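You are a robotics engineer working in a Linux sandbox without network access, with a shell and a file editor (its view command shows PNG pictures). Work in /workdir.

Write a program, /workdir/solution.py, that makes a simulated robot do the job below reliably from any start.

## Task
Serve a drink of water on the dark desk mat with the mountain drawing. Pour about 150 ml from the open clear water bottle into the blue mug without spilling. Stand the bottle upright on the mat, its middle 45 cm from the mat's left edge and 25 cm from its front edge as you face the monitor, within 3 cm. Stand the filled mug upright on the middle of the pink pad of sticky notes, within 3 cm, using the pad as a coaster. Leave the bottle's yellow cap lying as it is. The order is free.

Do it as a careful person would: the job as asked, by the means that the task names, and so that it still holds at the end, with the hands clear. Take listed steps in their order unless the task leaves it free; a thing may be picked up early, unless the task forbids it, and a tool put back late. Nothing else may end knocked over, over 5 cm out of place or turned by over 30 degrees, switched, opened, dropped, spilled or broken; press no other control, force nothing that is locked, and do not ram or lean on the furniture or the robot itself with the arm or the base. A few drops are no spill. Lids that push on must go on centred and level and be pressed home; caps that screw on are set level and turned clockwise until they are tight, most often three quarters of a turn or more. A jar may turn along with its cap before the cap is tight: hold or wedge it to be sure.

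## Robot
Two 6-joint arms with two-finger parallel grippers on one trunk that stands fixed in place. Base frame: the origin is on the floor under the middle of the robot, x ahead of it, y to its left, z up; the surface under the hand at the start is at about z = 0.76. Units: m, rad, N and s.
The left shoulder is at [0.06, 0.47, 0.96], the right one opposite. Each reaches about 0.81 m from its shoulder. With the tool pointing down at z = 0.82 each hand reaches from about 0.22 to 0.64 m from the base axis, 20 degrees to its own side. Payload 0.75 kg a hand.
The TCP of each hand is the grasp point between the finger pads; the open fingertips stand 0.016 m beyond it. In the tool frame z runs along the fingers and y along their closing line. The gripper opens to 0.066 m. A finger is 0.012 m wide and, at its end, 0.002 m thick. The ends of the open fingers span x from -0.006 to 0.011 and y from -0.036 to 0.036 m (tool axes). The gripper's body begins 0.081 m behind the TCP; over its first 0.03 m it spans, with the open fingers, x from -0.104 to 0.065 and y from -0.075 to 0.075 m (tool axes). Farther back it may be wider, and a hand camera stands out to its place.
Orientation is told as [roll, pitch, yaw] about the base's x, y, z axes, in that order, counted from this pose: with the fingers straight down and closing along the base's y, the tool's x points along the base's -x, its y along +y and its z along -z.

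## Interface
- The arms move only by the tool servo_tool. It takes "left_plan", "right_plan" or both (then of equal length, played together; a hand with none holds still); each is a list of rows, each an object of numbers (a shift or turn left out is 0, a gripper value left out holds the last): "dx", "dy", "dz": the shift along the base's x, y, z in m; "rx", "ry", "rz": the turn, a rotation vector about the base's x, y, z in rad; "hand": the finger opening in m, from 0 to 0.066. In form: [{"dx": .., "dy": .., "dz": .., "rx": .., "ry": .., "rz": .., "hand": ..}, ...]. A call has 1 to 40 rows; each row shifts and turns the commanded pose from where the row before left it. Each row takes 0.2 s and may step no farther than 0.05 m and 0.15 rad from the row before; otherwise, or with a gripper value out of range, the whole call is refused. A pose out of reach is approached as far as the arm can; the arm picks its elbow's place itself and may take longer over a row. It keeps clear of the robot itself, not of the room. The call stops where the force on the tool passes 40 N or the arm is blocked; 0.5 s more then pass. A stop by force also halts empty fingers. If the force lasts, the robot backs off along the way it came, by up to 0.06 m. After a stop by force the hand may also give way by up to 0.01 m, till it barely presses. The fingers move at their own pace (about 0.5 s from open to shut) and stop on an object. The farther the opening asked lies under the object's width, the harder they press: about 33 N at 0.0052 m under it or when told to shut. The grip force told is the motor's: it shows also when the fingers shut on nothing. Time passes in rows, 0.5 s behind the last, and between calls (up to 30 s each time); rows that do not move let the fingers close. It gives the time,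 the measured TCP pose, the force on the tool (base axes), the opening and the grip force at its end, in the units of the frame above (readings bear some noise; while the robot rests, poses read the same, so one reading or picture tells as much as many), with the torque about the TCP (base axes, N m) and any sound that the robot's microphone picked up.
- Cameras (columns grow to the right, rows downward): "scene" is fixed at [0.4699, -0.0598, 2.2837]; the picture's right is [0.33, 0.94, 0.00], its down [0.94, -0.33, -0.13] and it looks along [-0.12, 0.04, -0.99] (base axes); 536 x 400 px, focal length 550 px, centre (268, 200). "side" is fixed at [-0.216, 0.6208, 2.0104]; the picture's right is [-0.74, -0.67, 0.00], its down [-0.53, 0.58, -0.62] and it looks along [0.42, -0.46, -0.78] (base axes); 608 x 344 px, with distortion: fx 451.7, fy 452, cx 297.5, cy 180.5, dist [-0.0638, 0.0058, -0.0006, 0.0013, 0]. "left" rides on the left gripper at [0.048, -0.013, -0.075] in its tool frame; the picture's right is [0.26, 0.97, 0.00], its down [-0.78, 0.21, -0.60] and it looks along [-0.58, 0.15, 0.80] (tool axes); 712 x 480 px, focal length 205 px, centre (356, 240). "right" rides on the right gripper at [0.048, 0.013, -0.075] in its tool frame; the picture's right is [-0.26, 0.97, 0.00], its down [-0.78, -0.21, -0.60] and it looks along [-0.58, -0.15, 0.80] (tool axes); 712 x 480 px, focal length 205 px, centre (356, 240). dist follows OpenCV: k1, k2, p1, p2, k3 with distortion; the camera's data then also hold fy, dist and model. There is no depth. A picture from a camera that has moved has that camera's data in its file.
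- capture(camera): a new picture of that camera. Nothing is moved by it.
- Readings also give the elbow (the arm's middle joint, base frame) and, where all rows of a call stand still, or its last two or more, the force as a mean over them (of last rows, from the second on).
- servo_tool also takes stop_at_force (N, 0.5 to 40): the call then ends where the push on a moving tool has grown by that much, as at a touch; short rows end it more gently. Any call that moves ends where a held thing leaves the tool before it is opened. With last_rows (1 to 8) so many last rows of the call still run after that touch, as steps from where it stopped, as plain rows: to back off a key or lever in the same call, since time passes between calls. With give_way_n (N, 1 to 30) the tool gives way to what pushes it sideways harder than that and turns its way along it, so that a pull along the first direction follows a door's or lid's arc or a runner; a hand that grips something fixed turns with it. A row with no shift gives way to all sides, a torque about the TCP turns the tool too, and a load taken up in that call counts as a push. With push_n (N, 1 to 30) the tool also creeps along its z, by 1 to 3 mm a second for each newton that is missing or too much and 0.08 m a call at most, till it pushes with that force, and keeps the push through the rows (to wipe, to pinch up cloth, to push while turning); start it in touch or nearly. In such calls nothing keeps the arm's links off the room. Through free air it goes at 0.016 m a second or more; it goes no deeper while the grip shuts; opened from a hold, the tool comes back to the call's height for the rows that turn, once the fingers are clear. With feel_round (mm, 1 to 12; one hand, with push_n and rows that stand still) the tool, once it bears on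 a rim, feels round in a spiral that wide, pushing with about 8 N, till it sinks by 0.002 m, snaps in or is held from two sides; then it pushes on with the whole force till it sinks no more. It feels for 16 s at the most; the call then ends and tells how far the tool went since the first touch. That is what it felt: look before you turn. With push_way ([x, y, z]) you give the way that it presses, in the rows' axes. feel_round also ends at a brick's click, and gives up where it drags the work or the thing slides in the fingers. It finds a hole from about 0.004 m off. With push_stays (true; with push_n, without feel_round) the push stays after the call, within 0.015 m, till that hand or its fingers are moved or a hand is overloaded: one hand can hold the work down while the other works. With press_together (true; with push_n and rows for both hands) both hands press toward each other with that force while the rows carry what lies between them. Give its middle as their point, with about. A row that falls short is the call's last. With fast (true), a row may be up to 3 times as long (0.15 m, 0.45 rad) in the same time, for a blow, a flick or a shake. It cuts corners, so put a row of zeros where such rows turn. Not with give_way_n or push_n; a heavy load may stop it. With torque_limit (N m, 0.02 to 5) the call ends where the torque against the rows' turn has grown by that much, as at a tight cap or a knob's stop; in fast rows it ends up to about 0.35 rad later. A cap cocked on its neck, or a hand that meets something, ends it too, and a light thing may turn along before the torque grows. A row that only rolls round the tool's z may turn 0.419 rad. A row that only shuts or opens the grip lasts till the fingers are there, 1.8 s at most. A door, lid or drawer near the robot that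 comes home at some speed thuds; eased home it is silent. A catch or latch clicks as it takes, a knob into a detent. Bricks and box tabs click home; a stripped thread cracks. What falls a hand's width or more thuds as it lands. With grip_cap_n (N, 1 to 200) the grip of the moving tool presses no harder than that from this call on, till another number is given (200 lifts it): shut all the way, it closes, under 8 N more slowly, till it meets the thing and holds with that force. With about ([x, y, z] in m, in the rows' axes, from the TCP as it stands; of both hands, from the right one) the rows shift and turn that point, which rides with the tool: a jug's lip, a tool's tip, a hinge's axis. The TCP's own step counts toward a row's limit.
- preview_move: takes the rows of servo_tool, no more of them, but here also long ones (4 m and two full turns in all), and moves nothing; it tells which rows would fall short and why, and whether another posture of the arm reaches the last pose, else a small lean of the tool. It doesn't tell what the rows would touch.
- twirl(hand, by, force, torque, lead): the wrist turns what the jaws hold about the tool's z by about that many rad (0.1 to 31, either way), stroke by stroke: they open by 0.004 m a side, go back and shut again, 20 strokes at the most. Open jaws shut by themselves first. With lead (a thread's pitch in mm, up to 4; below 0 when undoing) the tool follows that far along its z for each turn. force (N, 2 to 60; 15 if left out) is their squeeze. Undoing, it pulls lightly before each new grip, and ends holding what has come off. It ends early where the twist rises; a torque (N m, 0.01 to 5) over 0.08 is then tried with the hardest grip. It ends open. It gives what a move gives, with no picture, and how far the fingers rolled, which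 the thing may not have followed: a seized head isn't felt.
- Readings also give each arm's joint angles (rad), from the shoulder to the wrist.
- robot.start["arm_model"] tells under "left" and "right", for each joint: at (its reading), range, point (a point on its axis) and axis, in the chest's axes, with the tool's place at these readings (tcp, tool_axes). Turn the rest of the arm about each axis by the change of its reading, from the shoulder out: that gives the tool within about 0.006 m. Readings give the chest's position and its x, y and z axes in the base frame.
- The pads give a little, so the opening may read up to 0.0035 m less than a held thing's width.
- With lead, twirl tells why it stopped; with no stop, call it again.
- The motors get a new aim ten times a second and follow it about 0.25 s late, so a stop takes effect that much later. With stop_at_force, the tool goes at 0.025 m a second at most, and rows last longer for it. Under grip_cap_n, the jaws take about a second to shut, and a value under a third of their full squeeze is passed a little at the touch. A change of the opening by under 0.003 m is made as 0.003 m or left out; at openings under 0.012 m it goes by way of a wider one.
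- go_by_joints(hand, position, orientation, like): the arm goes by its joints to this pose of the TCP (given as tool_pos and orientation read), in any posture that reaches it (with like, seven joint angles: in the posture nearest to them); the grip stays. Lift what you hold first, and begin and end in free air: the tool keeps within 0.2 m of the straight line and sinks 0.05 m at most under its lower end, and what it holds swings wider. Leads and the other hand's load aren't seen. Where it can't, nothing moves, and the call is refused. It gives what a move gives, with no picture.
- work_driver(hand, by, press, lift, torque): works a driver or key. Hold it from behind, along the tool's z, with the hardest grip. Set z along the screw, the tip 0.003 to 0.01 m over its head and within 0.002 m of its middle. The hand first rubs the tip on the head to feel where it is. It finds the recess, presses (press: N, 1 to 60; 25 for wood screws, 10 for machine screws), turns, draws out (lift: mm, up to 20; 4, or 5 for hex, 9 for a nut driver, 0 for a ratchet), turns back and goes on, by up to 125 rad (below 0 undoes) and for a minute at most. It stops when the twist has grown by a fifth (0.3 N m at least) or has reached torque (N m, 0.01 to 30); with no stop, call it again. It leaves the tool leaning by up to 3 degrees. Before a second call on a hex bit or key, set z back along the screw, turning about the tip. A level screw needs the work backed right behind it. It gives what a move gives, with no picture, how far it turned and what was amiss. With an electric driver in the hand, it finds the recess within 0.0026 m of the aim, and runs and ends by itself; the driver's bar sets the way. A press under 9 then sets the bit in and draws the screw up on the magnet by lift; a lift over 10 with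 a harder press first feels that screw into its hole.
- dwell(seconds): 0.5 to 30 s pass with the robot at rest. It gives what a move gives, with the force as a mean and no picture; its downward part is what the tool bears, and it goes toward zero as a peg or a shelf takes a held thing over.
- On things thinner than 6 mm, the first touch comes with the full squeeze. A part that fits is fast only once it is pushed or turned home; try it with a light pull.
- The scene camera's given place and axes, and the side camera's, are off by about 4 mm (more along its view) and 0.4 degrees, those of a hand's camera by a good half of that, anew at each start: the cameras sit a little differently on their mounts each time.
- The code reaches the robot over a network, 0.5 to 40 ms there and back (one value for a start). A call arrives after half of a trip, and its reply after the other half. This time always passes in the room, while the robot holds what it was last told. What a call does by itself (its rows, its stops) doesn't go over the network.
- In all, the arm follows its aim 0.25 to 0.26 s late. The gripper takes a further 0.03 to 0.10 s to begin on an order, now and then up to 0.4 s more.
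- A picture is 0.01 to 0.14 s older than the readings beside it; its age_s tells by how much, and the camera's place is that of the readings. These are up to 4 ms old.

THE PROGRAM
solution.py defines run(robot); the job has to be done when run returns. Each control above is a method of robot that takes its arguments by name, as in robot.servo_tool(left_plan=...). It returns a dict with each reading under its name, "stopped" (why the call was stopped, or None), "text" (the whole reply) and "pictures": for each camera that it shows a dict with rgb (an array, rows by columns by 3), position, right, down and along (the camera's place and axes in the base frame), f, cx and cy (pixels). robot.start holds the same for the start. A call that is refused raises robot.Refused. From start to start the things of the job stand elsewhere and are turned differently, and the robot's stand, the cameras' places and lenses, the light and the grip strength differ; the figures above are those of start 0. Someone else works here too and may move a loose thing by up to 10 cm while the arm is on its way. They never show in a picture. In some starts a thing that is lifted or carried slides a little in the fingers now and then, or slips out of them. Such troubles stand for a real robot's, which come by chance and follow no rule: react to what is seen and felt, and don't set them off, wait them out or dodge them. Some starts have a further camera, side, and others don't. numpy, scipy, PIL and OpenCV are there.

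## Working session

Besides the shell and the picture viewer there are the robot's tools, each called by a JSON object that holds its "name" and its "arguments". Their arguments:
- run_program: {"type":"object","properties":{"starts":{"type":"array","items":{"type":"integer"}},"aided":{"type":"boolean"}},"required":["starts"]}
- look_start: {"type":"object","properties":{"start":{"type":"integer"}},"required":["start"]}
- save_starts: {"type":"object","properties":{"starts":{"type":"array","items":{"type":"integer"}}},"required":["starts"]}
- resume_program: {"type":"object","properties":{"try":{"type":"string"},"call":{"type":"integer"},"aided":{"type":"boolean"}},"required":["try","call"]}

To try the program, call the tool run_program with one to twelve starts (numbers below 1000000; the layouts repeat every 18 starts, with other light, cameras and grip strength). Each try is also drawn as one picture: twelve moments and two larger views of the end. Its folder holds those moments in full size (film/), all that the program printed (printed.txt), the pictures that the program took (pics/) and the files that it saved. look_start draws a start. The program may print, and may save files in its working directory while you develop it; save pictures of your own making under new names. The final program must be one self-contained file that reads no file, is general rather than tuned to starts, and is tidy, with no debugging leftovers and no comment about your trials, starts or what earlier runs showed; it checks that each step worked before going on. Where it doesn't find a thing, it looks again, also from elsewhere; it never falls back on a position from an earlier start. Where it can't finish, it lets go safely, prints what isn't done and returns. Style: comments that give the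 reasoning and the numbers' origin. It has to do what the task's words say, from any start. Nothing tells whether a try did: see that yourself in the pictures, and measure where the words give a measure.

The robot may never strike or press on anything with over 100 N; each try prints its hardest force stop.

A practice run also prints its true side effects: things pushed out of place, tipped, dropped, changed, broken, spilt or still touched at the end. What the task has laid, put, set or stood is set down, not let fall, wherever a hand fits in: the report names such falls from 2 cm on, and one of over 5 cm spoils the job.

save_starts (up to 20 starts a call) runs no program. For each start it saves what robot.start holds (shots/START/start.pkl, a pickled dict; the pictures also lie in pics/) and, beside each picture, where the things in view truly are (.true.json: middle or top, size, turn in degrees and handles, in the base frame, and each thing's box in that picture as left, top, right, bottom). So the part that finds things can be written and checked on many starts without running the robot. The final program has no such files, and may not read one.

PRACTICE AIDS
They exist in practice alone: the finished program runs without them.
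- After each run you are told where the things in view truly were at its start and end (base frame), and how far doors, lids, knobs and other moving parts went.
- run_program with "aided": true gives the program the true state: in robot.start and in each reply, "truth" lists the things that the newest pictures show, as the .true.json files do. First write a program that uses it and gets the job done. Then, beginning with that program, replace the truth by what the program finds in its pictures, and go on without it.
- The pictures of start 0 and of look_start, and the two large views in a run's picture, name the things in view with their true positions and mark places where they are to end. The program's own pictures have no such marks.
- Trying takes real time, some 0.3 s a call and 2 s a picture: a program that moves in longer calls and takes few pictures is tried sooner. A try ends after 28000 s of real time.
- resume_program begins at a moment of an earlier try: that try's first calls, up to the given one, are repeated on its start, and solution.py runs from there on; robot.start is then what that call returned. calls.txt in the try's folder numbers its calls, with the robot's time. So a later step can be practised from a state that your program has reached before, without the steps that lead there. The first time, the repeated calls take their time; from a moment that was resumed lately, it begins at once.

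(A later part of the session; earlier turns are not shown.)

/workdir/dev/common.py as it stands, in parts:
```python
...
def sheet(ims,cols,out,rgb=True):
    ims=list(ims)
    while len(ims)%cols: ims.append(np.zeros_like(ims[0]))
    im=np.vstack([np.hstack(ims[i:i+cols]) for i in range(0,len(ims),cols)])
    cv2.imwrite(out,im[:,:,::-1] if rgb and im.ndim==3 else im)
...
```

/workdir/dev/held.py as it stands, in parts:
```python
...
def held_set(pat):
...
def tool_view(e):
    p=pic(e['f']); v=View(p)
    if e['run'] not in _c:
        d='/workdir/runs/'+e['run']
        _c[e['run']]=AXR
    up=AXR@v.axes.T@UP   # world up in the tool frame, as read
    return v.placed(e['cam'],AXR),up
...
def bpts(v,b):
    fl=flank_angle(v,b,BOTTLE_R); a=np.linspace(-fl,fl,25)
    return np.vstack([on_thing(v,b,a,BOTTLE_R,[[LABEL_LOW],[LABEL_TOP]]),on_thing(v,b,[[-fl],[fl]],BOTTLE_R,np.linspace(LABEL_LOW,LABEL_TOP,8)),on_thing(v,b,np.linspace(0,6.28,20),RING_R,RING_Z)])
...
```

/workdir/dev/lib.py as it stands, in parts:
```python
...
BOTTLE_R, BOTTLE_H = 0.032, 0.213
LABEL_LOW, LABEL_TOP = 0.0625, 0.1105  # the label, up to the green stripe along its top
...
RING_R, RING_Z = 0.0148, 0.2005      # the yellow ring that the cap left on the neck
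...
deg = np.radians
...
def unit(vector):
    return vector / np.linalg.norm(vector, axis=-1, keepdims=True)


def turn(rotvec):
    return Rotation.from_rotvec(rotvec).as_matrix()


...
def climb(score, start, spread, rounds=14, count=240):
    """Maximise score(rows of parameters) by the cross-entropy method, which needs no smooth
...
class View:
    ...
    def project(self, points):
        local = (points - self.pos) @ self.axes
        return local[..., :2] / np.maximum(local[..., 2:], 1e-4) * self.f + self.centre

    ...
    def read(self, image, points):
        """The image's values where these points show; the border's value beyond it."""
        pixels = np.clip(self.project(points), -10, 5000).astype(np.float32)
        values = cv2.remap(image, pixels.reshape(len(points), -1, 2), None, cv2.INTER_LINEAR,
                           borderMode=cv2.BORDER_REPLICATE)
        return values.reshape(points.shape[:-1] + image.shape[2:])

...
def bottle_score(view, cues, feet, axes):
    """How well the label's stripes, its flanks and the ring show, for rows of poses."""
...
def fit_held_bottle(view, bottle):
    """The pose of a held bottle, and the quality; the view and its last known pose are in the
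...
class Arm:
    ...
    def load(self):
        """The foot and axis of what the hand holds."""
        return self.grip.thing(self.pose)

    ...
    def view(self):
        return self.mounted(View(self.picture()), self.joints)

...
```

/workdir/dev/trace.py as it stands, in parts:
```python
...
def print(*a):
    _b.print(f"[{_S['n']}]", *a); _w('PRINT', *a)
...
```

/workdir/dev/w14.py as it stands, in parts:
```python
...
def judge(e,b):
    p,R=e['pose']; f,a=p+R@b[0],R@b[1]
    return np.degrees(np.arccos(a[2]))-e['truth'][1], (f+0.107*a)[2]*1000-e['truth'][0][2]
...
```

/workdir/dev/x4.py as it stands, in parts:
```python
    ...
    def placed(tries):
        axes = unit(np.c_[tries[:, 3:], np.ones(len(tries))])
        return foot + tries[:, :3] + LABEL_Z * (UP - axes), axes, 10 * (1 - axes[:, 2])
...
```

View /workdir/v/x3.png

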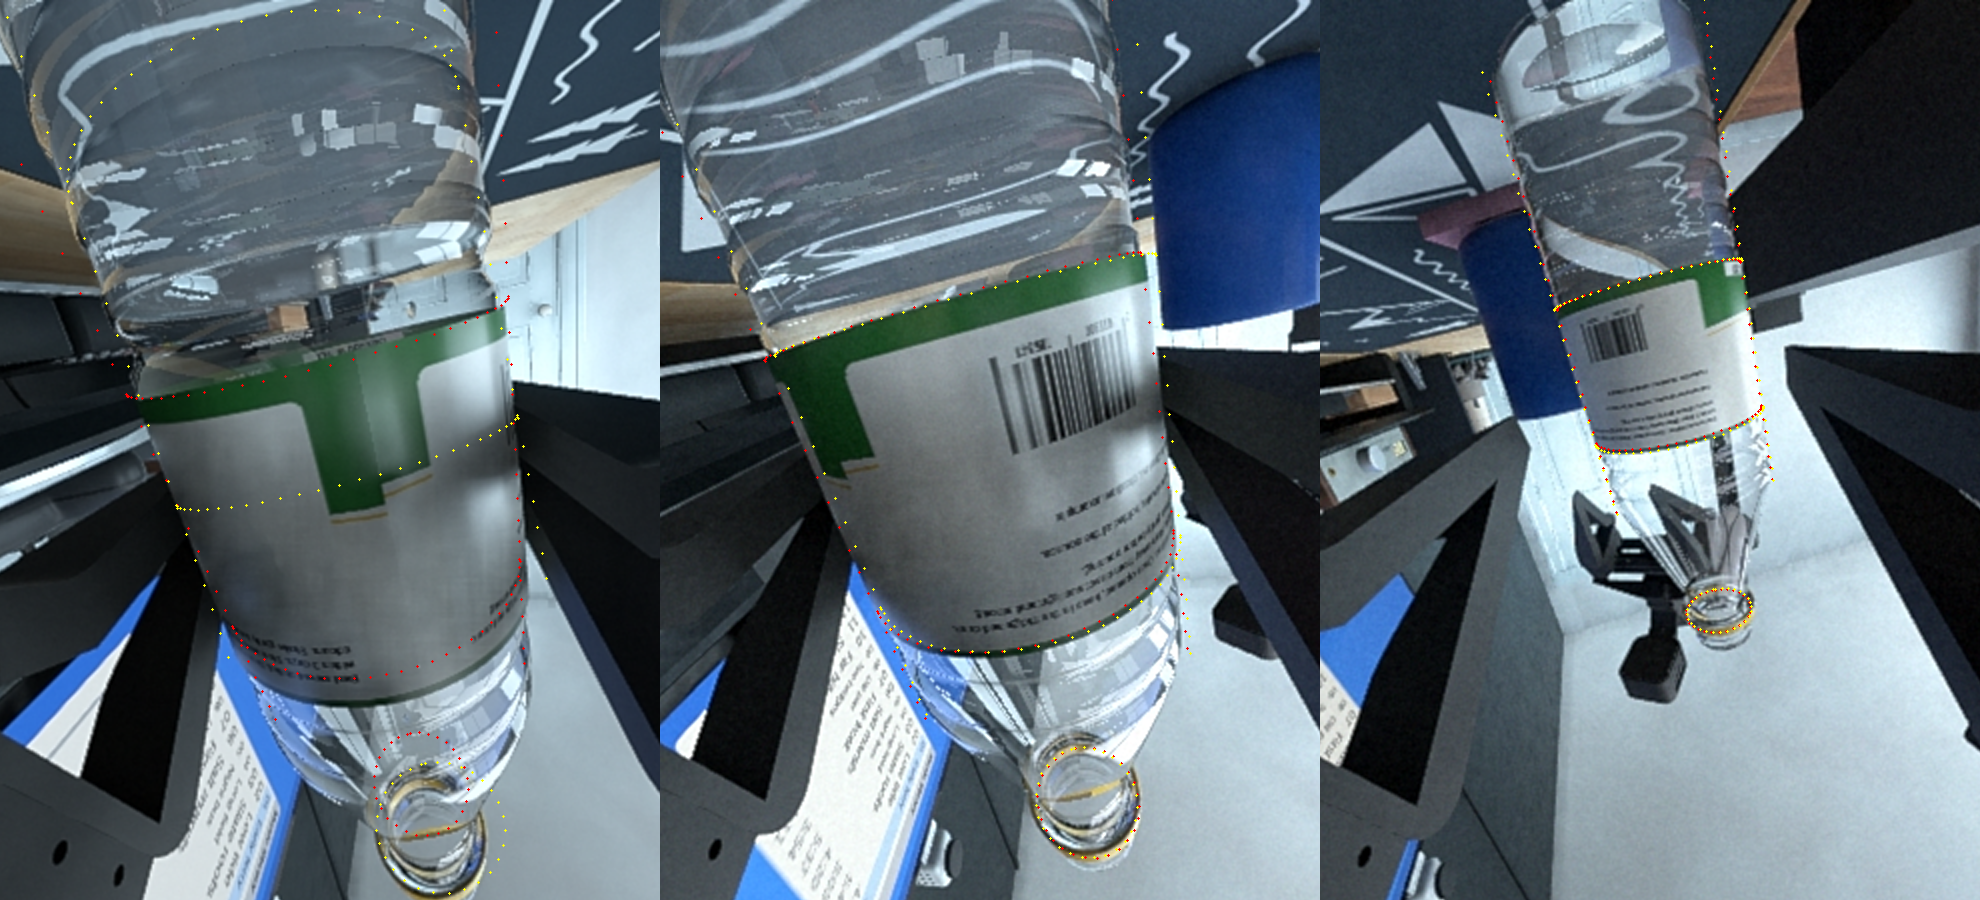

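```bash
cd /workdir/dev; cat held.py; cat > x6.py <<'EOF'
from w14 import *
import multiprocessing as mp, lib
cv2.setNumThreads(1)
def mk(N=80000,K=12,second=False,diverse=False,rounds=16,count=300,mult=1):
    def search_bottle(view, placed, known, low, high, spread):
        cues = cv2.merge([view.green, view.red, view.yellow]); cues[[0, -1]] = cues[:, [0, -1]] = 0
        def score(tries):
            feet, axes, costs = placed(tries)
            return lib.bottle_score(view, cues, feet, axes) - costs
        tries = np.random.default_rng(0).uniform(low, high, (N, len(low)))
        scores = np.concatenate([score(batch) for batch in np.split(tries, N//1000)])
        if diverse:
            order=np.argsort(tries[:,1]); tops=[tries[b[scores[b].argmax()]] for b in np.split(order,K)]
        else: tops=tries[np.argsort(-scores)[:K]]
        best, quality = max((climb(score, start, np.array(spread)*mult, rounds, count) for start in (known, *tops)), key=itemgetter(1))
        (foot,), (axis,), _ = placed(best[None])
        return (foot, axis), quality
    return search_bottle
VAR=dict(base=mk(),heavy=mk(400000,40,diverse=True),div=mk(80000,16,diverse=True),long=mk(rounds=30))
def job(a):
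    e,k=a; lib.search_bottle=VAR[k]; v,_=tool_view(e); t=time.process_time(); b,q=lib.fit_held_bottle(v,e['known']); return (*judge(e,b),q,time.process_time()-t,b)
if __name__=='__main__':
    S=pickle.load(open('/tmp/held_set.pkl','rb')); ks=sys.argv[1:]
    S=[e for e in S if (e['run'][2],e['run'][-4:],e['n']) in [('2','1058',75),('2','1065',75),('2','1067',117),('2','1067',131),('0','1055',81),('0','1055',86),('2','1058',145)] or 12<e['truth'][1]<38]
    with mp.Pool(2) as P: R={k:P.map(job,[(e,k) for e in S]) for k in ks}
    for i,e in enumerate(S): print(e['run'][2],e['run'][-4:],e['n'],e['truth'][1],' | '.join('%5.1f %5.1f q%.2f'%R[k][i][:3] for k in ks))
    for k in ks: A=np.array([r[:4] for r in R[k]]); print(k,len(S),'rms',np.sqrt((A[:,:2]**2).mean(0)),'q %.2f..%.2f'%(A[:,2].min(),A[:,2].max()),'t',A[:,3].mean())
    pickle.dump((S,R),open('/tmp/held_res.pkl','wb'))
EOF
time python x6.py base heavy div long
```

```text
"""pictures of the held bottle, in the tool frame"""
from h1 import *
def pics_by_call(d):
    ns=[int(l.split()[0]) for l in open(d+'/calls.txt') if 'capture' in l]
    fs=sorted(f for f in glob.glob(d+'/pics/*.png') if not f.split('/')[-1].startswith('000'))
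    return dict(zip(ns,fs))
AX=Rot.from_matrix(np.array([[-0.26,0.97,0],[-0.78,-0.21,-0.60],[-0.58,-0.15,0.80]]).T).as_matrix()
def nums(s): return np.array([float(x) for x in s.split()])
def held_set(pat):
    out=[]
    for run in runs(pat):
        d='/workdir/runs/'+run; P=pics_by_call(d); T=truths(d); txt=open(d+'/out.txt').read()
        m=re.search(r'find_camera right \[([^]]*)\]',txt)
        if not m: continue
        cam=nums(m[1])/1000
        take=re.search(r'\[ *(\d+) +[\d.]+\] +take right width ([\d.]+) foot\(tool\) \[([^]]*)\]',txt)
        if run.startswith('014'):
            if not take: continue
            ns=[n for n in P if n>int(take[1])]
        else: ns=[int(x) for x in re.findall(r'\[ *(\d+) +[\d.]+\] +check_load bottle',txt)]
        for n in ns:
            if 'right' in P[n]: out.append(dict(run=run,n=n,f=P[n],cam=cam,truth=T.get(n,{}).get('water bottle')))
    return out
_c={}
def tool_view(e):
    p=pic(e['f']); v=View(p)
    if e['run'] not in _c:
        d='/workdir/runs/'+e['run']
        _c[e['run']]=AXR
    up=AXR@v.axes.T@UP   # world up in the tool frame, as read
    return v.placed(e['cam'],AXR),up
st=load(0); _v=View(st['pictures']['right']); _ax=Rot.from_euler('xyz',st['right_orientation']).as_matrix()@TOOL_DOWN
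AXR=_ax.T@_v.axes
def bpts(v,b):
    fl=flank_angle(v,b,BOTTLE_R); a=np.linspace(-fl,fl,25)
    return np.vstack([on_thing(v,b,a,BOTTLE_R,[[LABEL_LOW],[LABEL_TOP]]),on_thing(v,b,[[-fl],[fl]],BOTTLE_R,np.linspace(LABEL_LOW,LABEL_TOP,8)),on_thing(v,b,np.linspace(0,6.28,20),RING_R,RING_Z)])
if __name__=='__main__':
    S=held_set('014'); print(len(S)); print(AXR.T.round(3)*100)
    for r in sorted({e['run'] for e in S}): print(r,[(e['n'],e['truth'] and e['truth'][1]) for e in S if e['run']==r], re.findall('drag .*',open('/workdir/runs/'+r+'/out.txt').read()))
    ims=[]
    for e in [e for e in S if e['run'][-4:] in sys.argv[1:]]:
        im=pic(e['f'])['rgb']; im=(255*(im/255.)**.7).astype(np.uint8)[:,130:600]; im=cv2.resize(im,None,fx=.55,fy=.55,interpolation=cv2.INTER_AREA); cv2.putText(im,f"{e['run'][-2:]} {e['n']} {e['truth'] and e['truth'][1]}",(5,20),0,.6,(255,255,0),2); ims.append(im)
    sheet(ims,6,'/workdir/v/a.png')
0 1052 92 23  -2.8  -4.6 q3.43 |  -1.4  -4.1 q3.46 |  -2.8  -4.6 q3.42 |  -2.7  -4.6 q3.43
0 1052 94 23  -2.7  -4.6 q3.44 |  -2.7  -4.6 q3.44 |  -2.7  -4.6 q3.44 |  -2.7  -4.6 q3.44
0 1055 81 32  -6.5  -7.0 q2.67 |   1.1  -1.7 q3.25 |  -6.5  -7.0 q2.67 |  -6.5  -7.0 q2.67
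0 1055 83 33   0.4  -1.7 q3.22 |   0.4  -1.7 q3.22 |   0.4  -1.7 q3.22 |   0.4  -1.7 q3.22
0 1055 86 10  -6.0 -12.8 q2.96 |  -6.0 -12.8 q2.96 |  -6.0 -12.8 q2.96 |  -6.0 -12.8 q2.96
1 1055 94 24   1.1  -0.8 q3.44 |   1.1  -0.8 q3.44 |   1.1  -0.8 q3.44 |   1.1  -0.8 q3.44
1 1055 96 24   1.8  -1.0 q3.45 |   1.8  -1.0 q3.45 |   1.8  -1.0 q3.45 |   1.9  -1.0 q3.45
1 1059 77 25  -2.2  -1.8 q3.13 |  -2.2  -1.8 q3.13 |  -2.2  -1.8 q3.13 |  -2.2  -1.8 q3.13
1 1059 82 19  -5.8  -4.2 q2.96 |  -6.0  -4.4 q2.96 |  -6.0  -4.5 q2.96 |  -5.8  -4.2 q2.96
1 1059 86 13  -4.1  -1.6 q3.06 |  -7.6  -3.9 q2.96 |  -4.1  -1.6 q3.06 |  -4.1  -1.6 q3.06
1 1059 90 15  -5.1  -1.4 q3.15 |  -5.2  -1.4 q3.15 |  -5.1  -1.4 q3.15 |  -5.1  -1.4 q3.15
1 1060 42 23  -4.0  -5.4 q3.04 |  -4.1  -5.1 q2.96 |  -4.1  -5.1 q2.96 |  -4.0  -5.4 q3.04
1 1060 44 23  -4.0  -5.4 q3.06 |  -4.0  -5.4 q3.06 |  -4.0  -5.4 q3.06 |  -4.0  -5.4 q3.06
2 1058 75 18  -9.4  -7.1 q2.68 |  -9.5  -7.0 q2.69 |  -9.1  -7.1 q2.65 |  -9.5  -7.0 q2.69
2 1058 77 17  -8.5  -7.0 q2.68 |  -8.5  -7.0 q2.68 |  -8.5  -7.0 q2.68 |  -8.6  -7.0 q2.69
2 1058 145 45   0.3 -32.5 q2.43 |   0.3 -32.5 q2.43 |   0.2   2.1 q2.36 |   0.2 -32.5 q2.43
2 1059 75 25  -3.6  -1.9 q3.07 |  -3.6  -1.9 q3.07 |  -3.6  -1.9 q3.07 |  -3.6  -1.9 q3.07
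2 1065 75 26 -13.4  -5.7 q2.61 |  -9.0  -3.4 q2.65 | -13.3  -5.7 q2.61 | -13.3  -5.7 q2.61
2 1065 77 25 -11.7  -5.9 q2.66 | -11.7  -5.9 q2.66 | -11.7  -5.9 q2.66 | -11.7  -5.9 q2.66
2 1065 79 14  -2.2   2.9 q2.80 |  -4.2   2.2 q2.74 |  -4.0   2.2 q2.74 |  -2.1   3.0 q2.81
2 1067 117 25 -15.4  -5.7 q2.45 | -15.3  -5.7 q2.45 | -15.4  -5.7 q2.45 | -15.3  -5.7 q2.46
2 1067 119 25  -9.3  -2.3 q2.72 |  -9.3  -2.3 q2.72 |  -9.3  -2.3 q2.72 |  -9.3  -2.3 q2.72
2 1067 131 8  -7.9  -4.0 q2.52 |  -7.9  -3.9 q2.52 |  -7.9  -3.9 q2.52 |  -7.9  -4.0 q2.52
base 23 rms [6.9 8.4] q 2.43..3.45 t 2.1749500364782612
heavy 23 rms [6.6 8.2] q 2.43..3.46 t 8.836122210434779
div 23 rms [6.9 5. ] q 2.36..3.45 t 2.3255802874782647
long 23 rms [6.9 8.4] q 2.43..3.45 t 2.787043858652176
real	3m16.805s
user	6m12.650s
sys	0m0.379s
```

```bash
cd /workdir/dev; cat > x7.py <<'EOF'
from w14 import *
S,R=pickle.load(open('/tmp/held_res.pkl','rb'))
ims=[]
for i,e in enumerate(S):
    if (e['run'][2],e['run'][-4:],e['n']) in [('2','1058',75),('2','1065',75),('2','1067',117),('2','1067',131),('0','1055',86),('2','1058',145)]:
        v,_=tool_view(e); im=(255*(np.clip(v.rgb,0,255)/255.)**.7).astype(np.uint8)
        for k,c in (('base',(255,0,0)),('div',(255,255,0))):
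            b=R[k][i][-1]
            for p in v.project(bpts(v,b)): cv2.circle(im,tuple(int(round(x)) for x in p),1,c,-1)
            foot,axis=b; h=-foot[0]/axis[0]; print(e['run'],e['n'],e['truth'],k,'h %.0f'%(h*1000),(foot+h*axis)*1000,np.degrees(np.arcsin(-axis[[2,1]])))
        ims.append(im[:,100:620])
sheet(ims,3,'/workdir/v/x3.png')
EOF
python x7.py
```

```text
020_start1055 86 ([469.0, -40.0, 893.0], 10) base h 158 [  0.   -3.8 -16.6] [45.8  4.3]
020_start1055 86 ([469.0, -40.0, 893.0], 10) div h 158 [  0.   -3.8 -16.6] [45.8  4.3]
022_start1058 75 ([494.0, -184.0, 872.0], 18) base h 148 [  0.   -3.5 -19.8] [23.  -1.4]
022_start1058 75 ([494.0, -184.0, 872.0], 18) div h 148 [  0.   -3.7 -19.7] [23.3 -1.6]
022_start1058 145 ([453.0, -68.0, 898.0], 45) base h 138 [ 0.  -1.2 -4.8] [19.3 -0.1]
022_start1058 145 ([453.0, -68.0, 898.0], 45) div h 89 [ 0.  -1.7 -4.4] [16.9 -0. ]
022_start1065 75 ([425.0, -265.0, 869.0], 26) base h 146 [  0.   -1.2 -16. ] [22.8 -6. ]
022_start1065 75 ([425.0, -265.0, 869.0], 26) div h 146 [  0.   -1.3 -16. ] [22.8 -6. ]
022_start1067 117 ([416.0, -238.0, 869.0], 25) base h 148 [  0.   -3.6 -19.1] [23.1  0.6]
022_start1067 117 ([416.0, -238.0, 869.0], 25) div h 148 [  0.   -3.6 -19.1] [23.1  0.6]
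022_start1067 131 ([456.0, -277.0, 902.0], 8) base h 132 [  0.    2.  -14.1] [26.8  6.1]
022_start1067 131 ([456.0, -277.0, 902.0], 8) div h 132 [  0.    2.1 -14.2] [26.9  6.1]
```

View /workdir/v/x3.png

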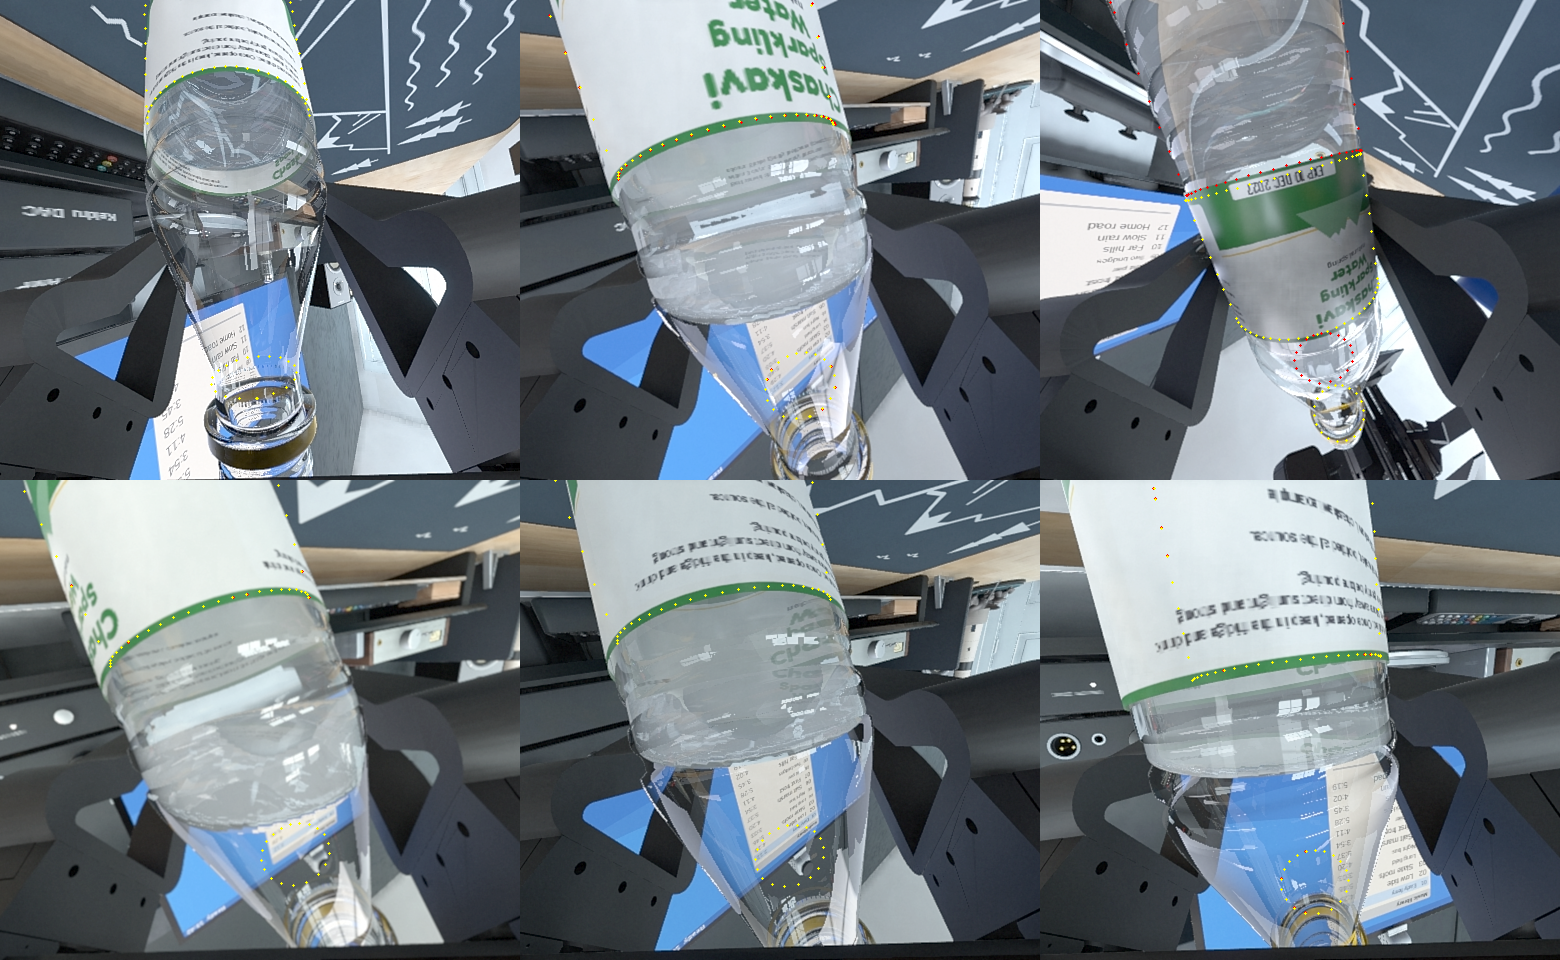

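```bash
cd /workdir/dev; cat > x8.py <<'EOF'
from w14 import *
from w15 import subset
import multiprocessing as mp, lib
cv2.setNumThreads(1)
def mk(over=(0.113,0.116,0.120),dlow=-0.016,sd=0.005,ss=0.0015,sw=0.002,inview=0,pw=0.01):
    def bottle_score(view, cues, feet, axes):
        side = np.cross(axes, view.pos - feet)
        flank = np.arccos(np.minimum(BOTTLE_R / np.linalg.norm(side, axis=1), 0.9))
        frames = np.stack([np.cross(unit(side), axes), unit(side), axes], 1)[:, None]
        def lines(angle, radius, height):
            points = np.broadcast_arrays(radius * np.cos(angle), radius * np.sin(angle), height)
            seen = view.read(cues, feet[:, None, None] + np.stack(points, -1) @ frames)
            return seen.transpose(3, 1, 0, 2)
        heights = np.array([0.054, 0.057, 0.060, 0.063, 0.0652, 0.111, 0.109, *over])[:, None]
        green, red, _ = lines(np.linspace(-1, 1, 20), BOTTLE_R, heights)
        lower = green[3:5].min(0) - green[:3].max(0)
        upper = green[5] - green[6:].max(0) + np.clip(red[6] - red[5], 0, 0.7)
        radii = RING_R + np.array([0, -0.005, 0.004])[:, None]
        _, _, yellow = lines(deg(np.arange(0, 360, 18)), radii, RING_Z)
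        ring = 2 * yellow[0] - yellow[1] - yellow[2]
        radii = BOTTLE_R + np.array([-0.001, -0.003, 0.001, 0.003])[:, None]
        upward = np.tile(np.linspace(LABEL_LOW + 0.002, LABEL_TOP - 0.002, 10), 2)
        green, red, _ = lines(flank[:, None, None] * np.repeat([-1, 1], 10), radii, upward)
        ends = np.maximum(green[:2], np.clip(red[:2] - red[2:], 0, 1)) - green[2:]
        seen=red[2:]>0
        if inview: return np.mean(lower + upper + ring,1)+2*np.sum(ends*seen,(0,2))/np.maximum(seen.sum((0,2)),inview)
        return np.mean(lower + upper + ring + np.sum(ends * seen, 0), 1)
    def fit(view,bottle):
        lib.bottle_score=bottle_score
        def placed(tries):
            height, swing, lean, depth, side = tries.T[:, :, None]
            axes = -(turn(lean * [0, 0, 1]) @ turn(swing * [0, -1, 0]))[..., 0]
            off_pads = ((depth + 0.005) / sd) ** 2 + (side / ss) ** 2
            return depth * [0, 0, 1] + side * [0, 1, 0] - height * axes, axes, pw * off_pads[:, 0]
        foot, axis = bottle
        height = -foot[0] / axis[0]
        _, side, depth = foot + height * axis
        known = height, np.arcsin(-axis[2]), np.arcsin(-axis[1]), depth, side
        return lib.search_bottle(view, placed, known, (0.08, deg(-15), -0.15, dlow, -sw),(0.16, deg(55), 0.15, 0.002, sw), (0.002, 0.04, 0.03, 0.002, 0.001))
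    return fit
VAR=dict(base=mk(over=(0.113,)),over=mk(),wide=mk(dlow=-0.026,sd=0.01,ss=0.003,sw=0.004),inv=mk(inview=16),winv=mk(dlow=-0.026,sd=0.01,ss=0.003,sw=0.004,inview=16))
def job(a):
    e,k=a; v,_=tool_view(e); t=time.process_time(); b,q=VAR[k](v,e['known']); return (*judge(e,b),q,time.process_time()-t,b)
if __name__=='__main__':
    S=pickle.load(open('/tmp/held_set.pkl','rb')); ks=sys.argv[1:]
    S=[e for e in S if (e['run'][2],e['run'][-4:],e['n']) in [('2','1058',75),('2','1065',75),('2','1067',117),('2','1067',131),('0','1055',81),('0','1055',86),('2','1058',145)] or 12<e['truth'][1]<38]
    with mp.Pool(2) as P: R={k:P.map(job,[(e,k) for e in S]) for k in ks}
    for i,e in enumerate(S): print(e['run'][2],e['run'][-4:],e['n'],e['truth'][1],' | '.join('%5.1f %5.1f q%.2f'%R[k][i][:3] for k in ks))
    for k in ks: A=np.array([r[:4] for r in R[k]]); print(k,len(S),'rms',np.sqrt((A[:,:2]**2).mean(0)),'q %.2f..%.2f'%(A[:,2].min(),A[:,2].max()),'t',A[:,3].mean())
    pickle.dump((S,R),open('/tmp/held_res.pkl','wb'))
EOF
time python x8.py over wide inv winv
```

```text
0 1052 92 23  -2.8  -4.6 q3.42 |  -1.4  -4.1 q3.54 |  -2.8  -4.6 q3.42 |  -1.4  -4.1 q3.54
0 1052 94 23  -2.7  -4.6 q3.43 |  -0.7  -3.8 q3.52 |  -2.7  -4.6 q3.43 |  -0.7  -3.8 q3.52
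0 1055 81 32  -6.5  -7.0 q2.66 |   1.2  -1.8 q3.36 |  -6.5  -7.0 q2.72 |   1.2  -1.8 q3.36
0 1055 83 33   0.4  -1.7 q3.21 |   0.4  -1.7 q3.34 |   0.4  -1.7 q3.21 |   0.4  -1.7 q3.34
0 1055 86 10  -6.0 -12.8 q2.96 |  -1.2  -6.0 q3.54 |  -6.0 -12.7 q2.96 |  -1.2  -6.0 q3.54
1 1055 94 24   1.2  -0.8 q3.43 |   1.2  -0.8 q3.49 |   1.1  -0.8 q3.50 |   1.2  -0.8 q3.57
1 1055 96 24   1.9  -1.0 q3.44 |   1.9  -1.0 q3.51 |   1.5  -1.0 q3.49 |   1.5  -1.0 q3.55
1 1059 77 25  -2.2  -1.8 q3.13 |  -2.0  -1.7 q3.26 |  -2.2  -1.8 q3.13 |  -2.0  -1.7 q3.26
1 1059 82 19  -0.7  -0.5 q3.18 |  -0.6  -0.5 q3.33 |  -0.7  -0.5 q3.18 |  -0.6  -0.5 q3.33
1 1059 86 13  -4.1  -1.6 q3.06 |  -0.9  -0.3 q3.28 |  -4.1  -1.6 q3.06 |  -0.9  -0.3 q3.28
1 1059 90 15  -5.1  -1.4 q3.15 |  -4.0  -1.2 q3.29 |  -5.2  -1.4 q3.15 |  -4.0  -1.2 q3.29
1 1060 42 23  -4.0  -5.4 q3.03 |   1.0  -2.9 q3.38 |  -4.0  -5.4 q3.08 |   1.0  -2.9 q3.38
1 1060 44 23  -4.0  -5.4 q3.05 |   0.9  -2.8 q3.37 |  -4.0  -5.4 q3.10 |   0.9  -2.8 q3.37
2 1058 75 18  -9.5  -7.0 q2.68 |  -5.2  -4.3 q2.94 | -10.2  -7.1 q3.21 |  -5.2  -4.2 q3.48
2 1058 77 17  -8.6  -7.0 q2.68 |  -3.9  -4.0 q2.95 |  -9.3  -7.1 q3.20 |  -4.0  -3.9 q3.49
2 1058 145 45   0.2   2.1 q2.36 |   0.2   2.1 q2.37 |   0.2   2.1 q2.36 |   0.2   2.1 q2.37
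2 1059 75 25  -3.6  -1.9 q3.06 |  -1.6  -1.0 q3.22 |  -3.6  -1.9 q3.06 |  -1.6  -0.9 q3.22
2 1065 75 26 -13.3  -5.7 q2.60 |  -5.9  -1.1 q2.79 | -13.4  -5.7 q2.95 |  -4.4  -0.2 q3.12
2 1065 77 25 -11.7  -5.9 q2.65 |  -7.0  -3.1 q2.75 | -11.8  -5.9 q3.02 | -11.7  -5.9 q3.06
2 1065 79 14  -4.0   2.2 q2.74 |   1.7   4.9 q3.22 |  -4.2   2.2 q3.17 |  -0.3   3.6 q3.44
2 1067 117 25 -15.4  -5.7 q2.43 |  -9.3  -2.3 q2.82 | -15.7  -5.9 q2.94 |  -9.3  -2.3 q3.36
2 1067 119 25  -9.4  -2.3 q2.71 |  -9.3  -2.3 q2.87 |  -9.5  -2.3 q3.26 |  -9.5  -2.3 q3.41
2 1067 131 8  -7.9  -3.9 q2.47 |  -4.8  -1.5 q2.91 |  -7.9  -4.0 q2.49 |  -3.9  -2.1 q3.40
over 23 rms [6.8 4.9] q 2.36..3.44 t 2.1717837289565223
wide 23 rms [4.  2.8] q 2.37..3.54 t 2.2742716596956516
inv 23 rms [7.  4.9] q 2.36..3.50 t 2.1303729210434783
winv 23 rms [4.3 2.9] q 2.37..3.57 t 2.268831173130435
real	1m46.624s
user	3m9.999s
sys	0m15.671s
```

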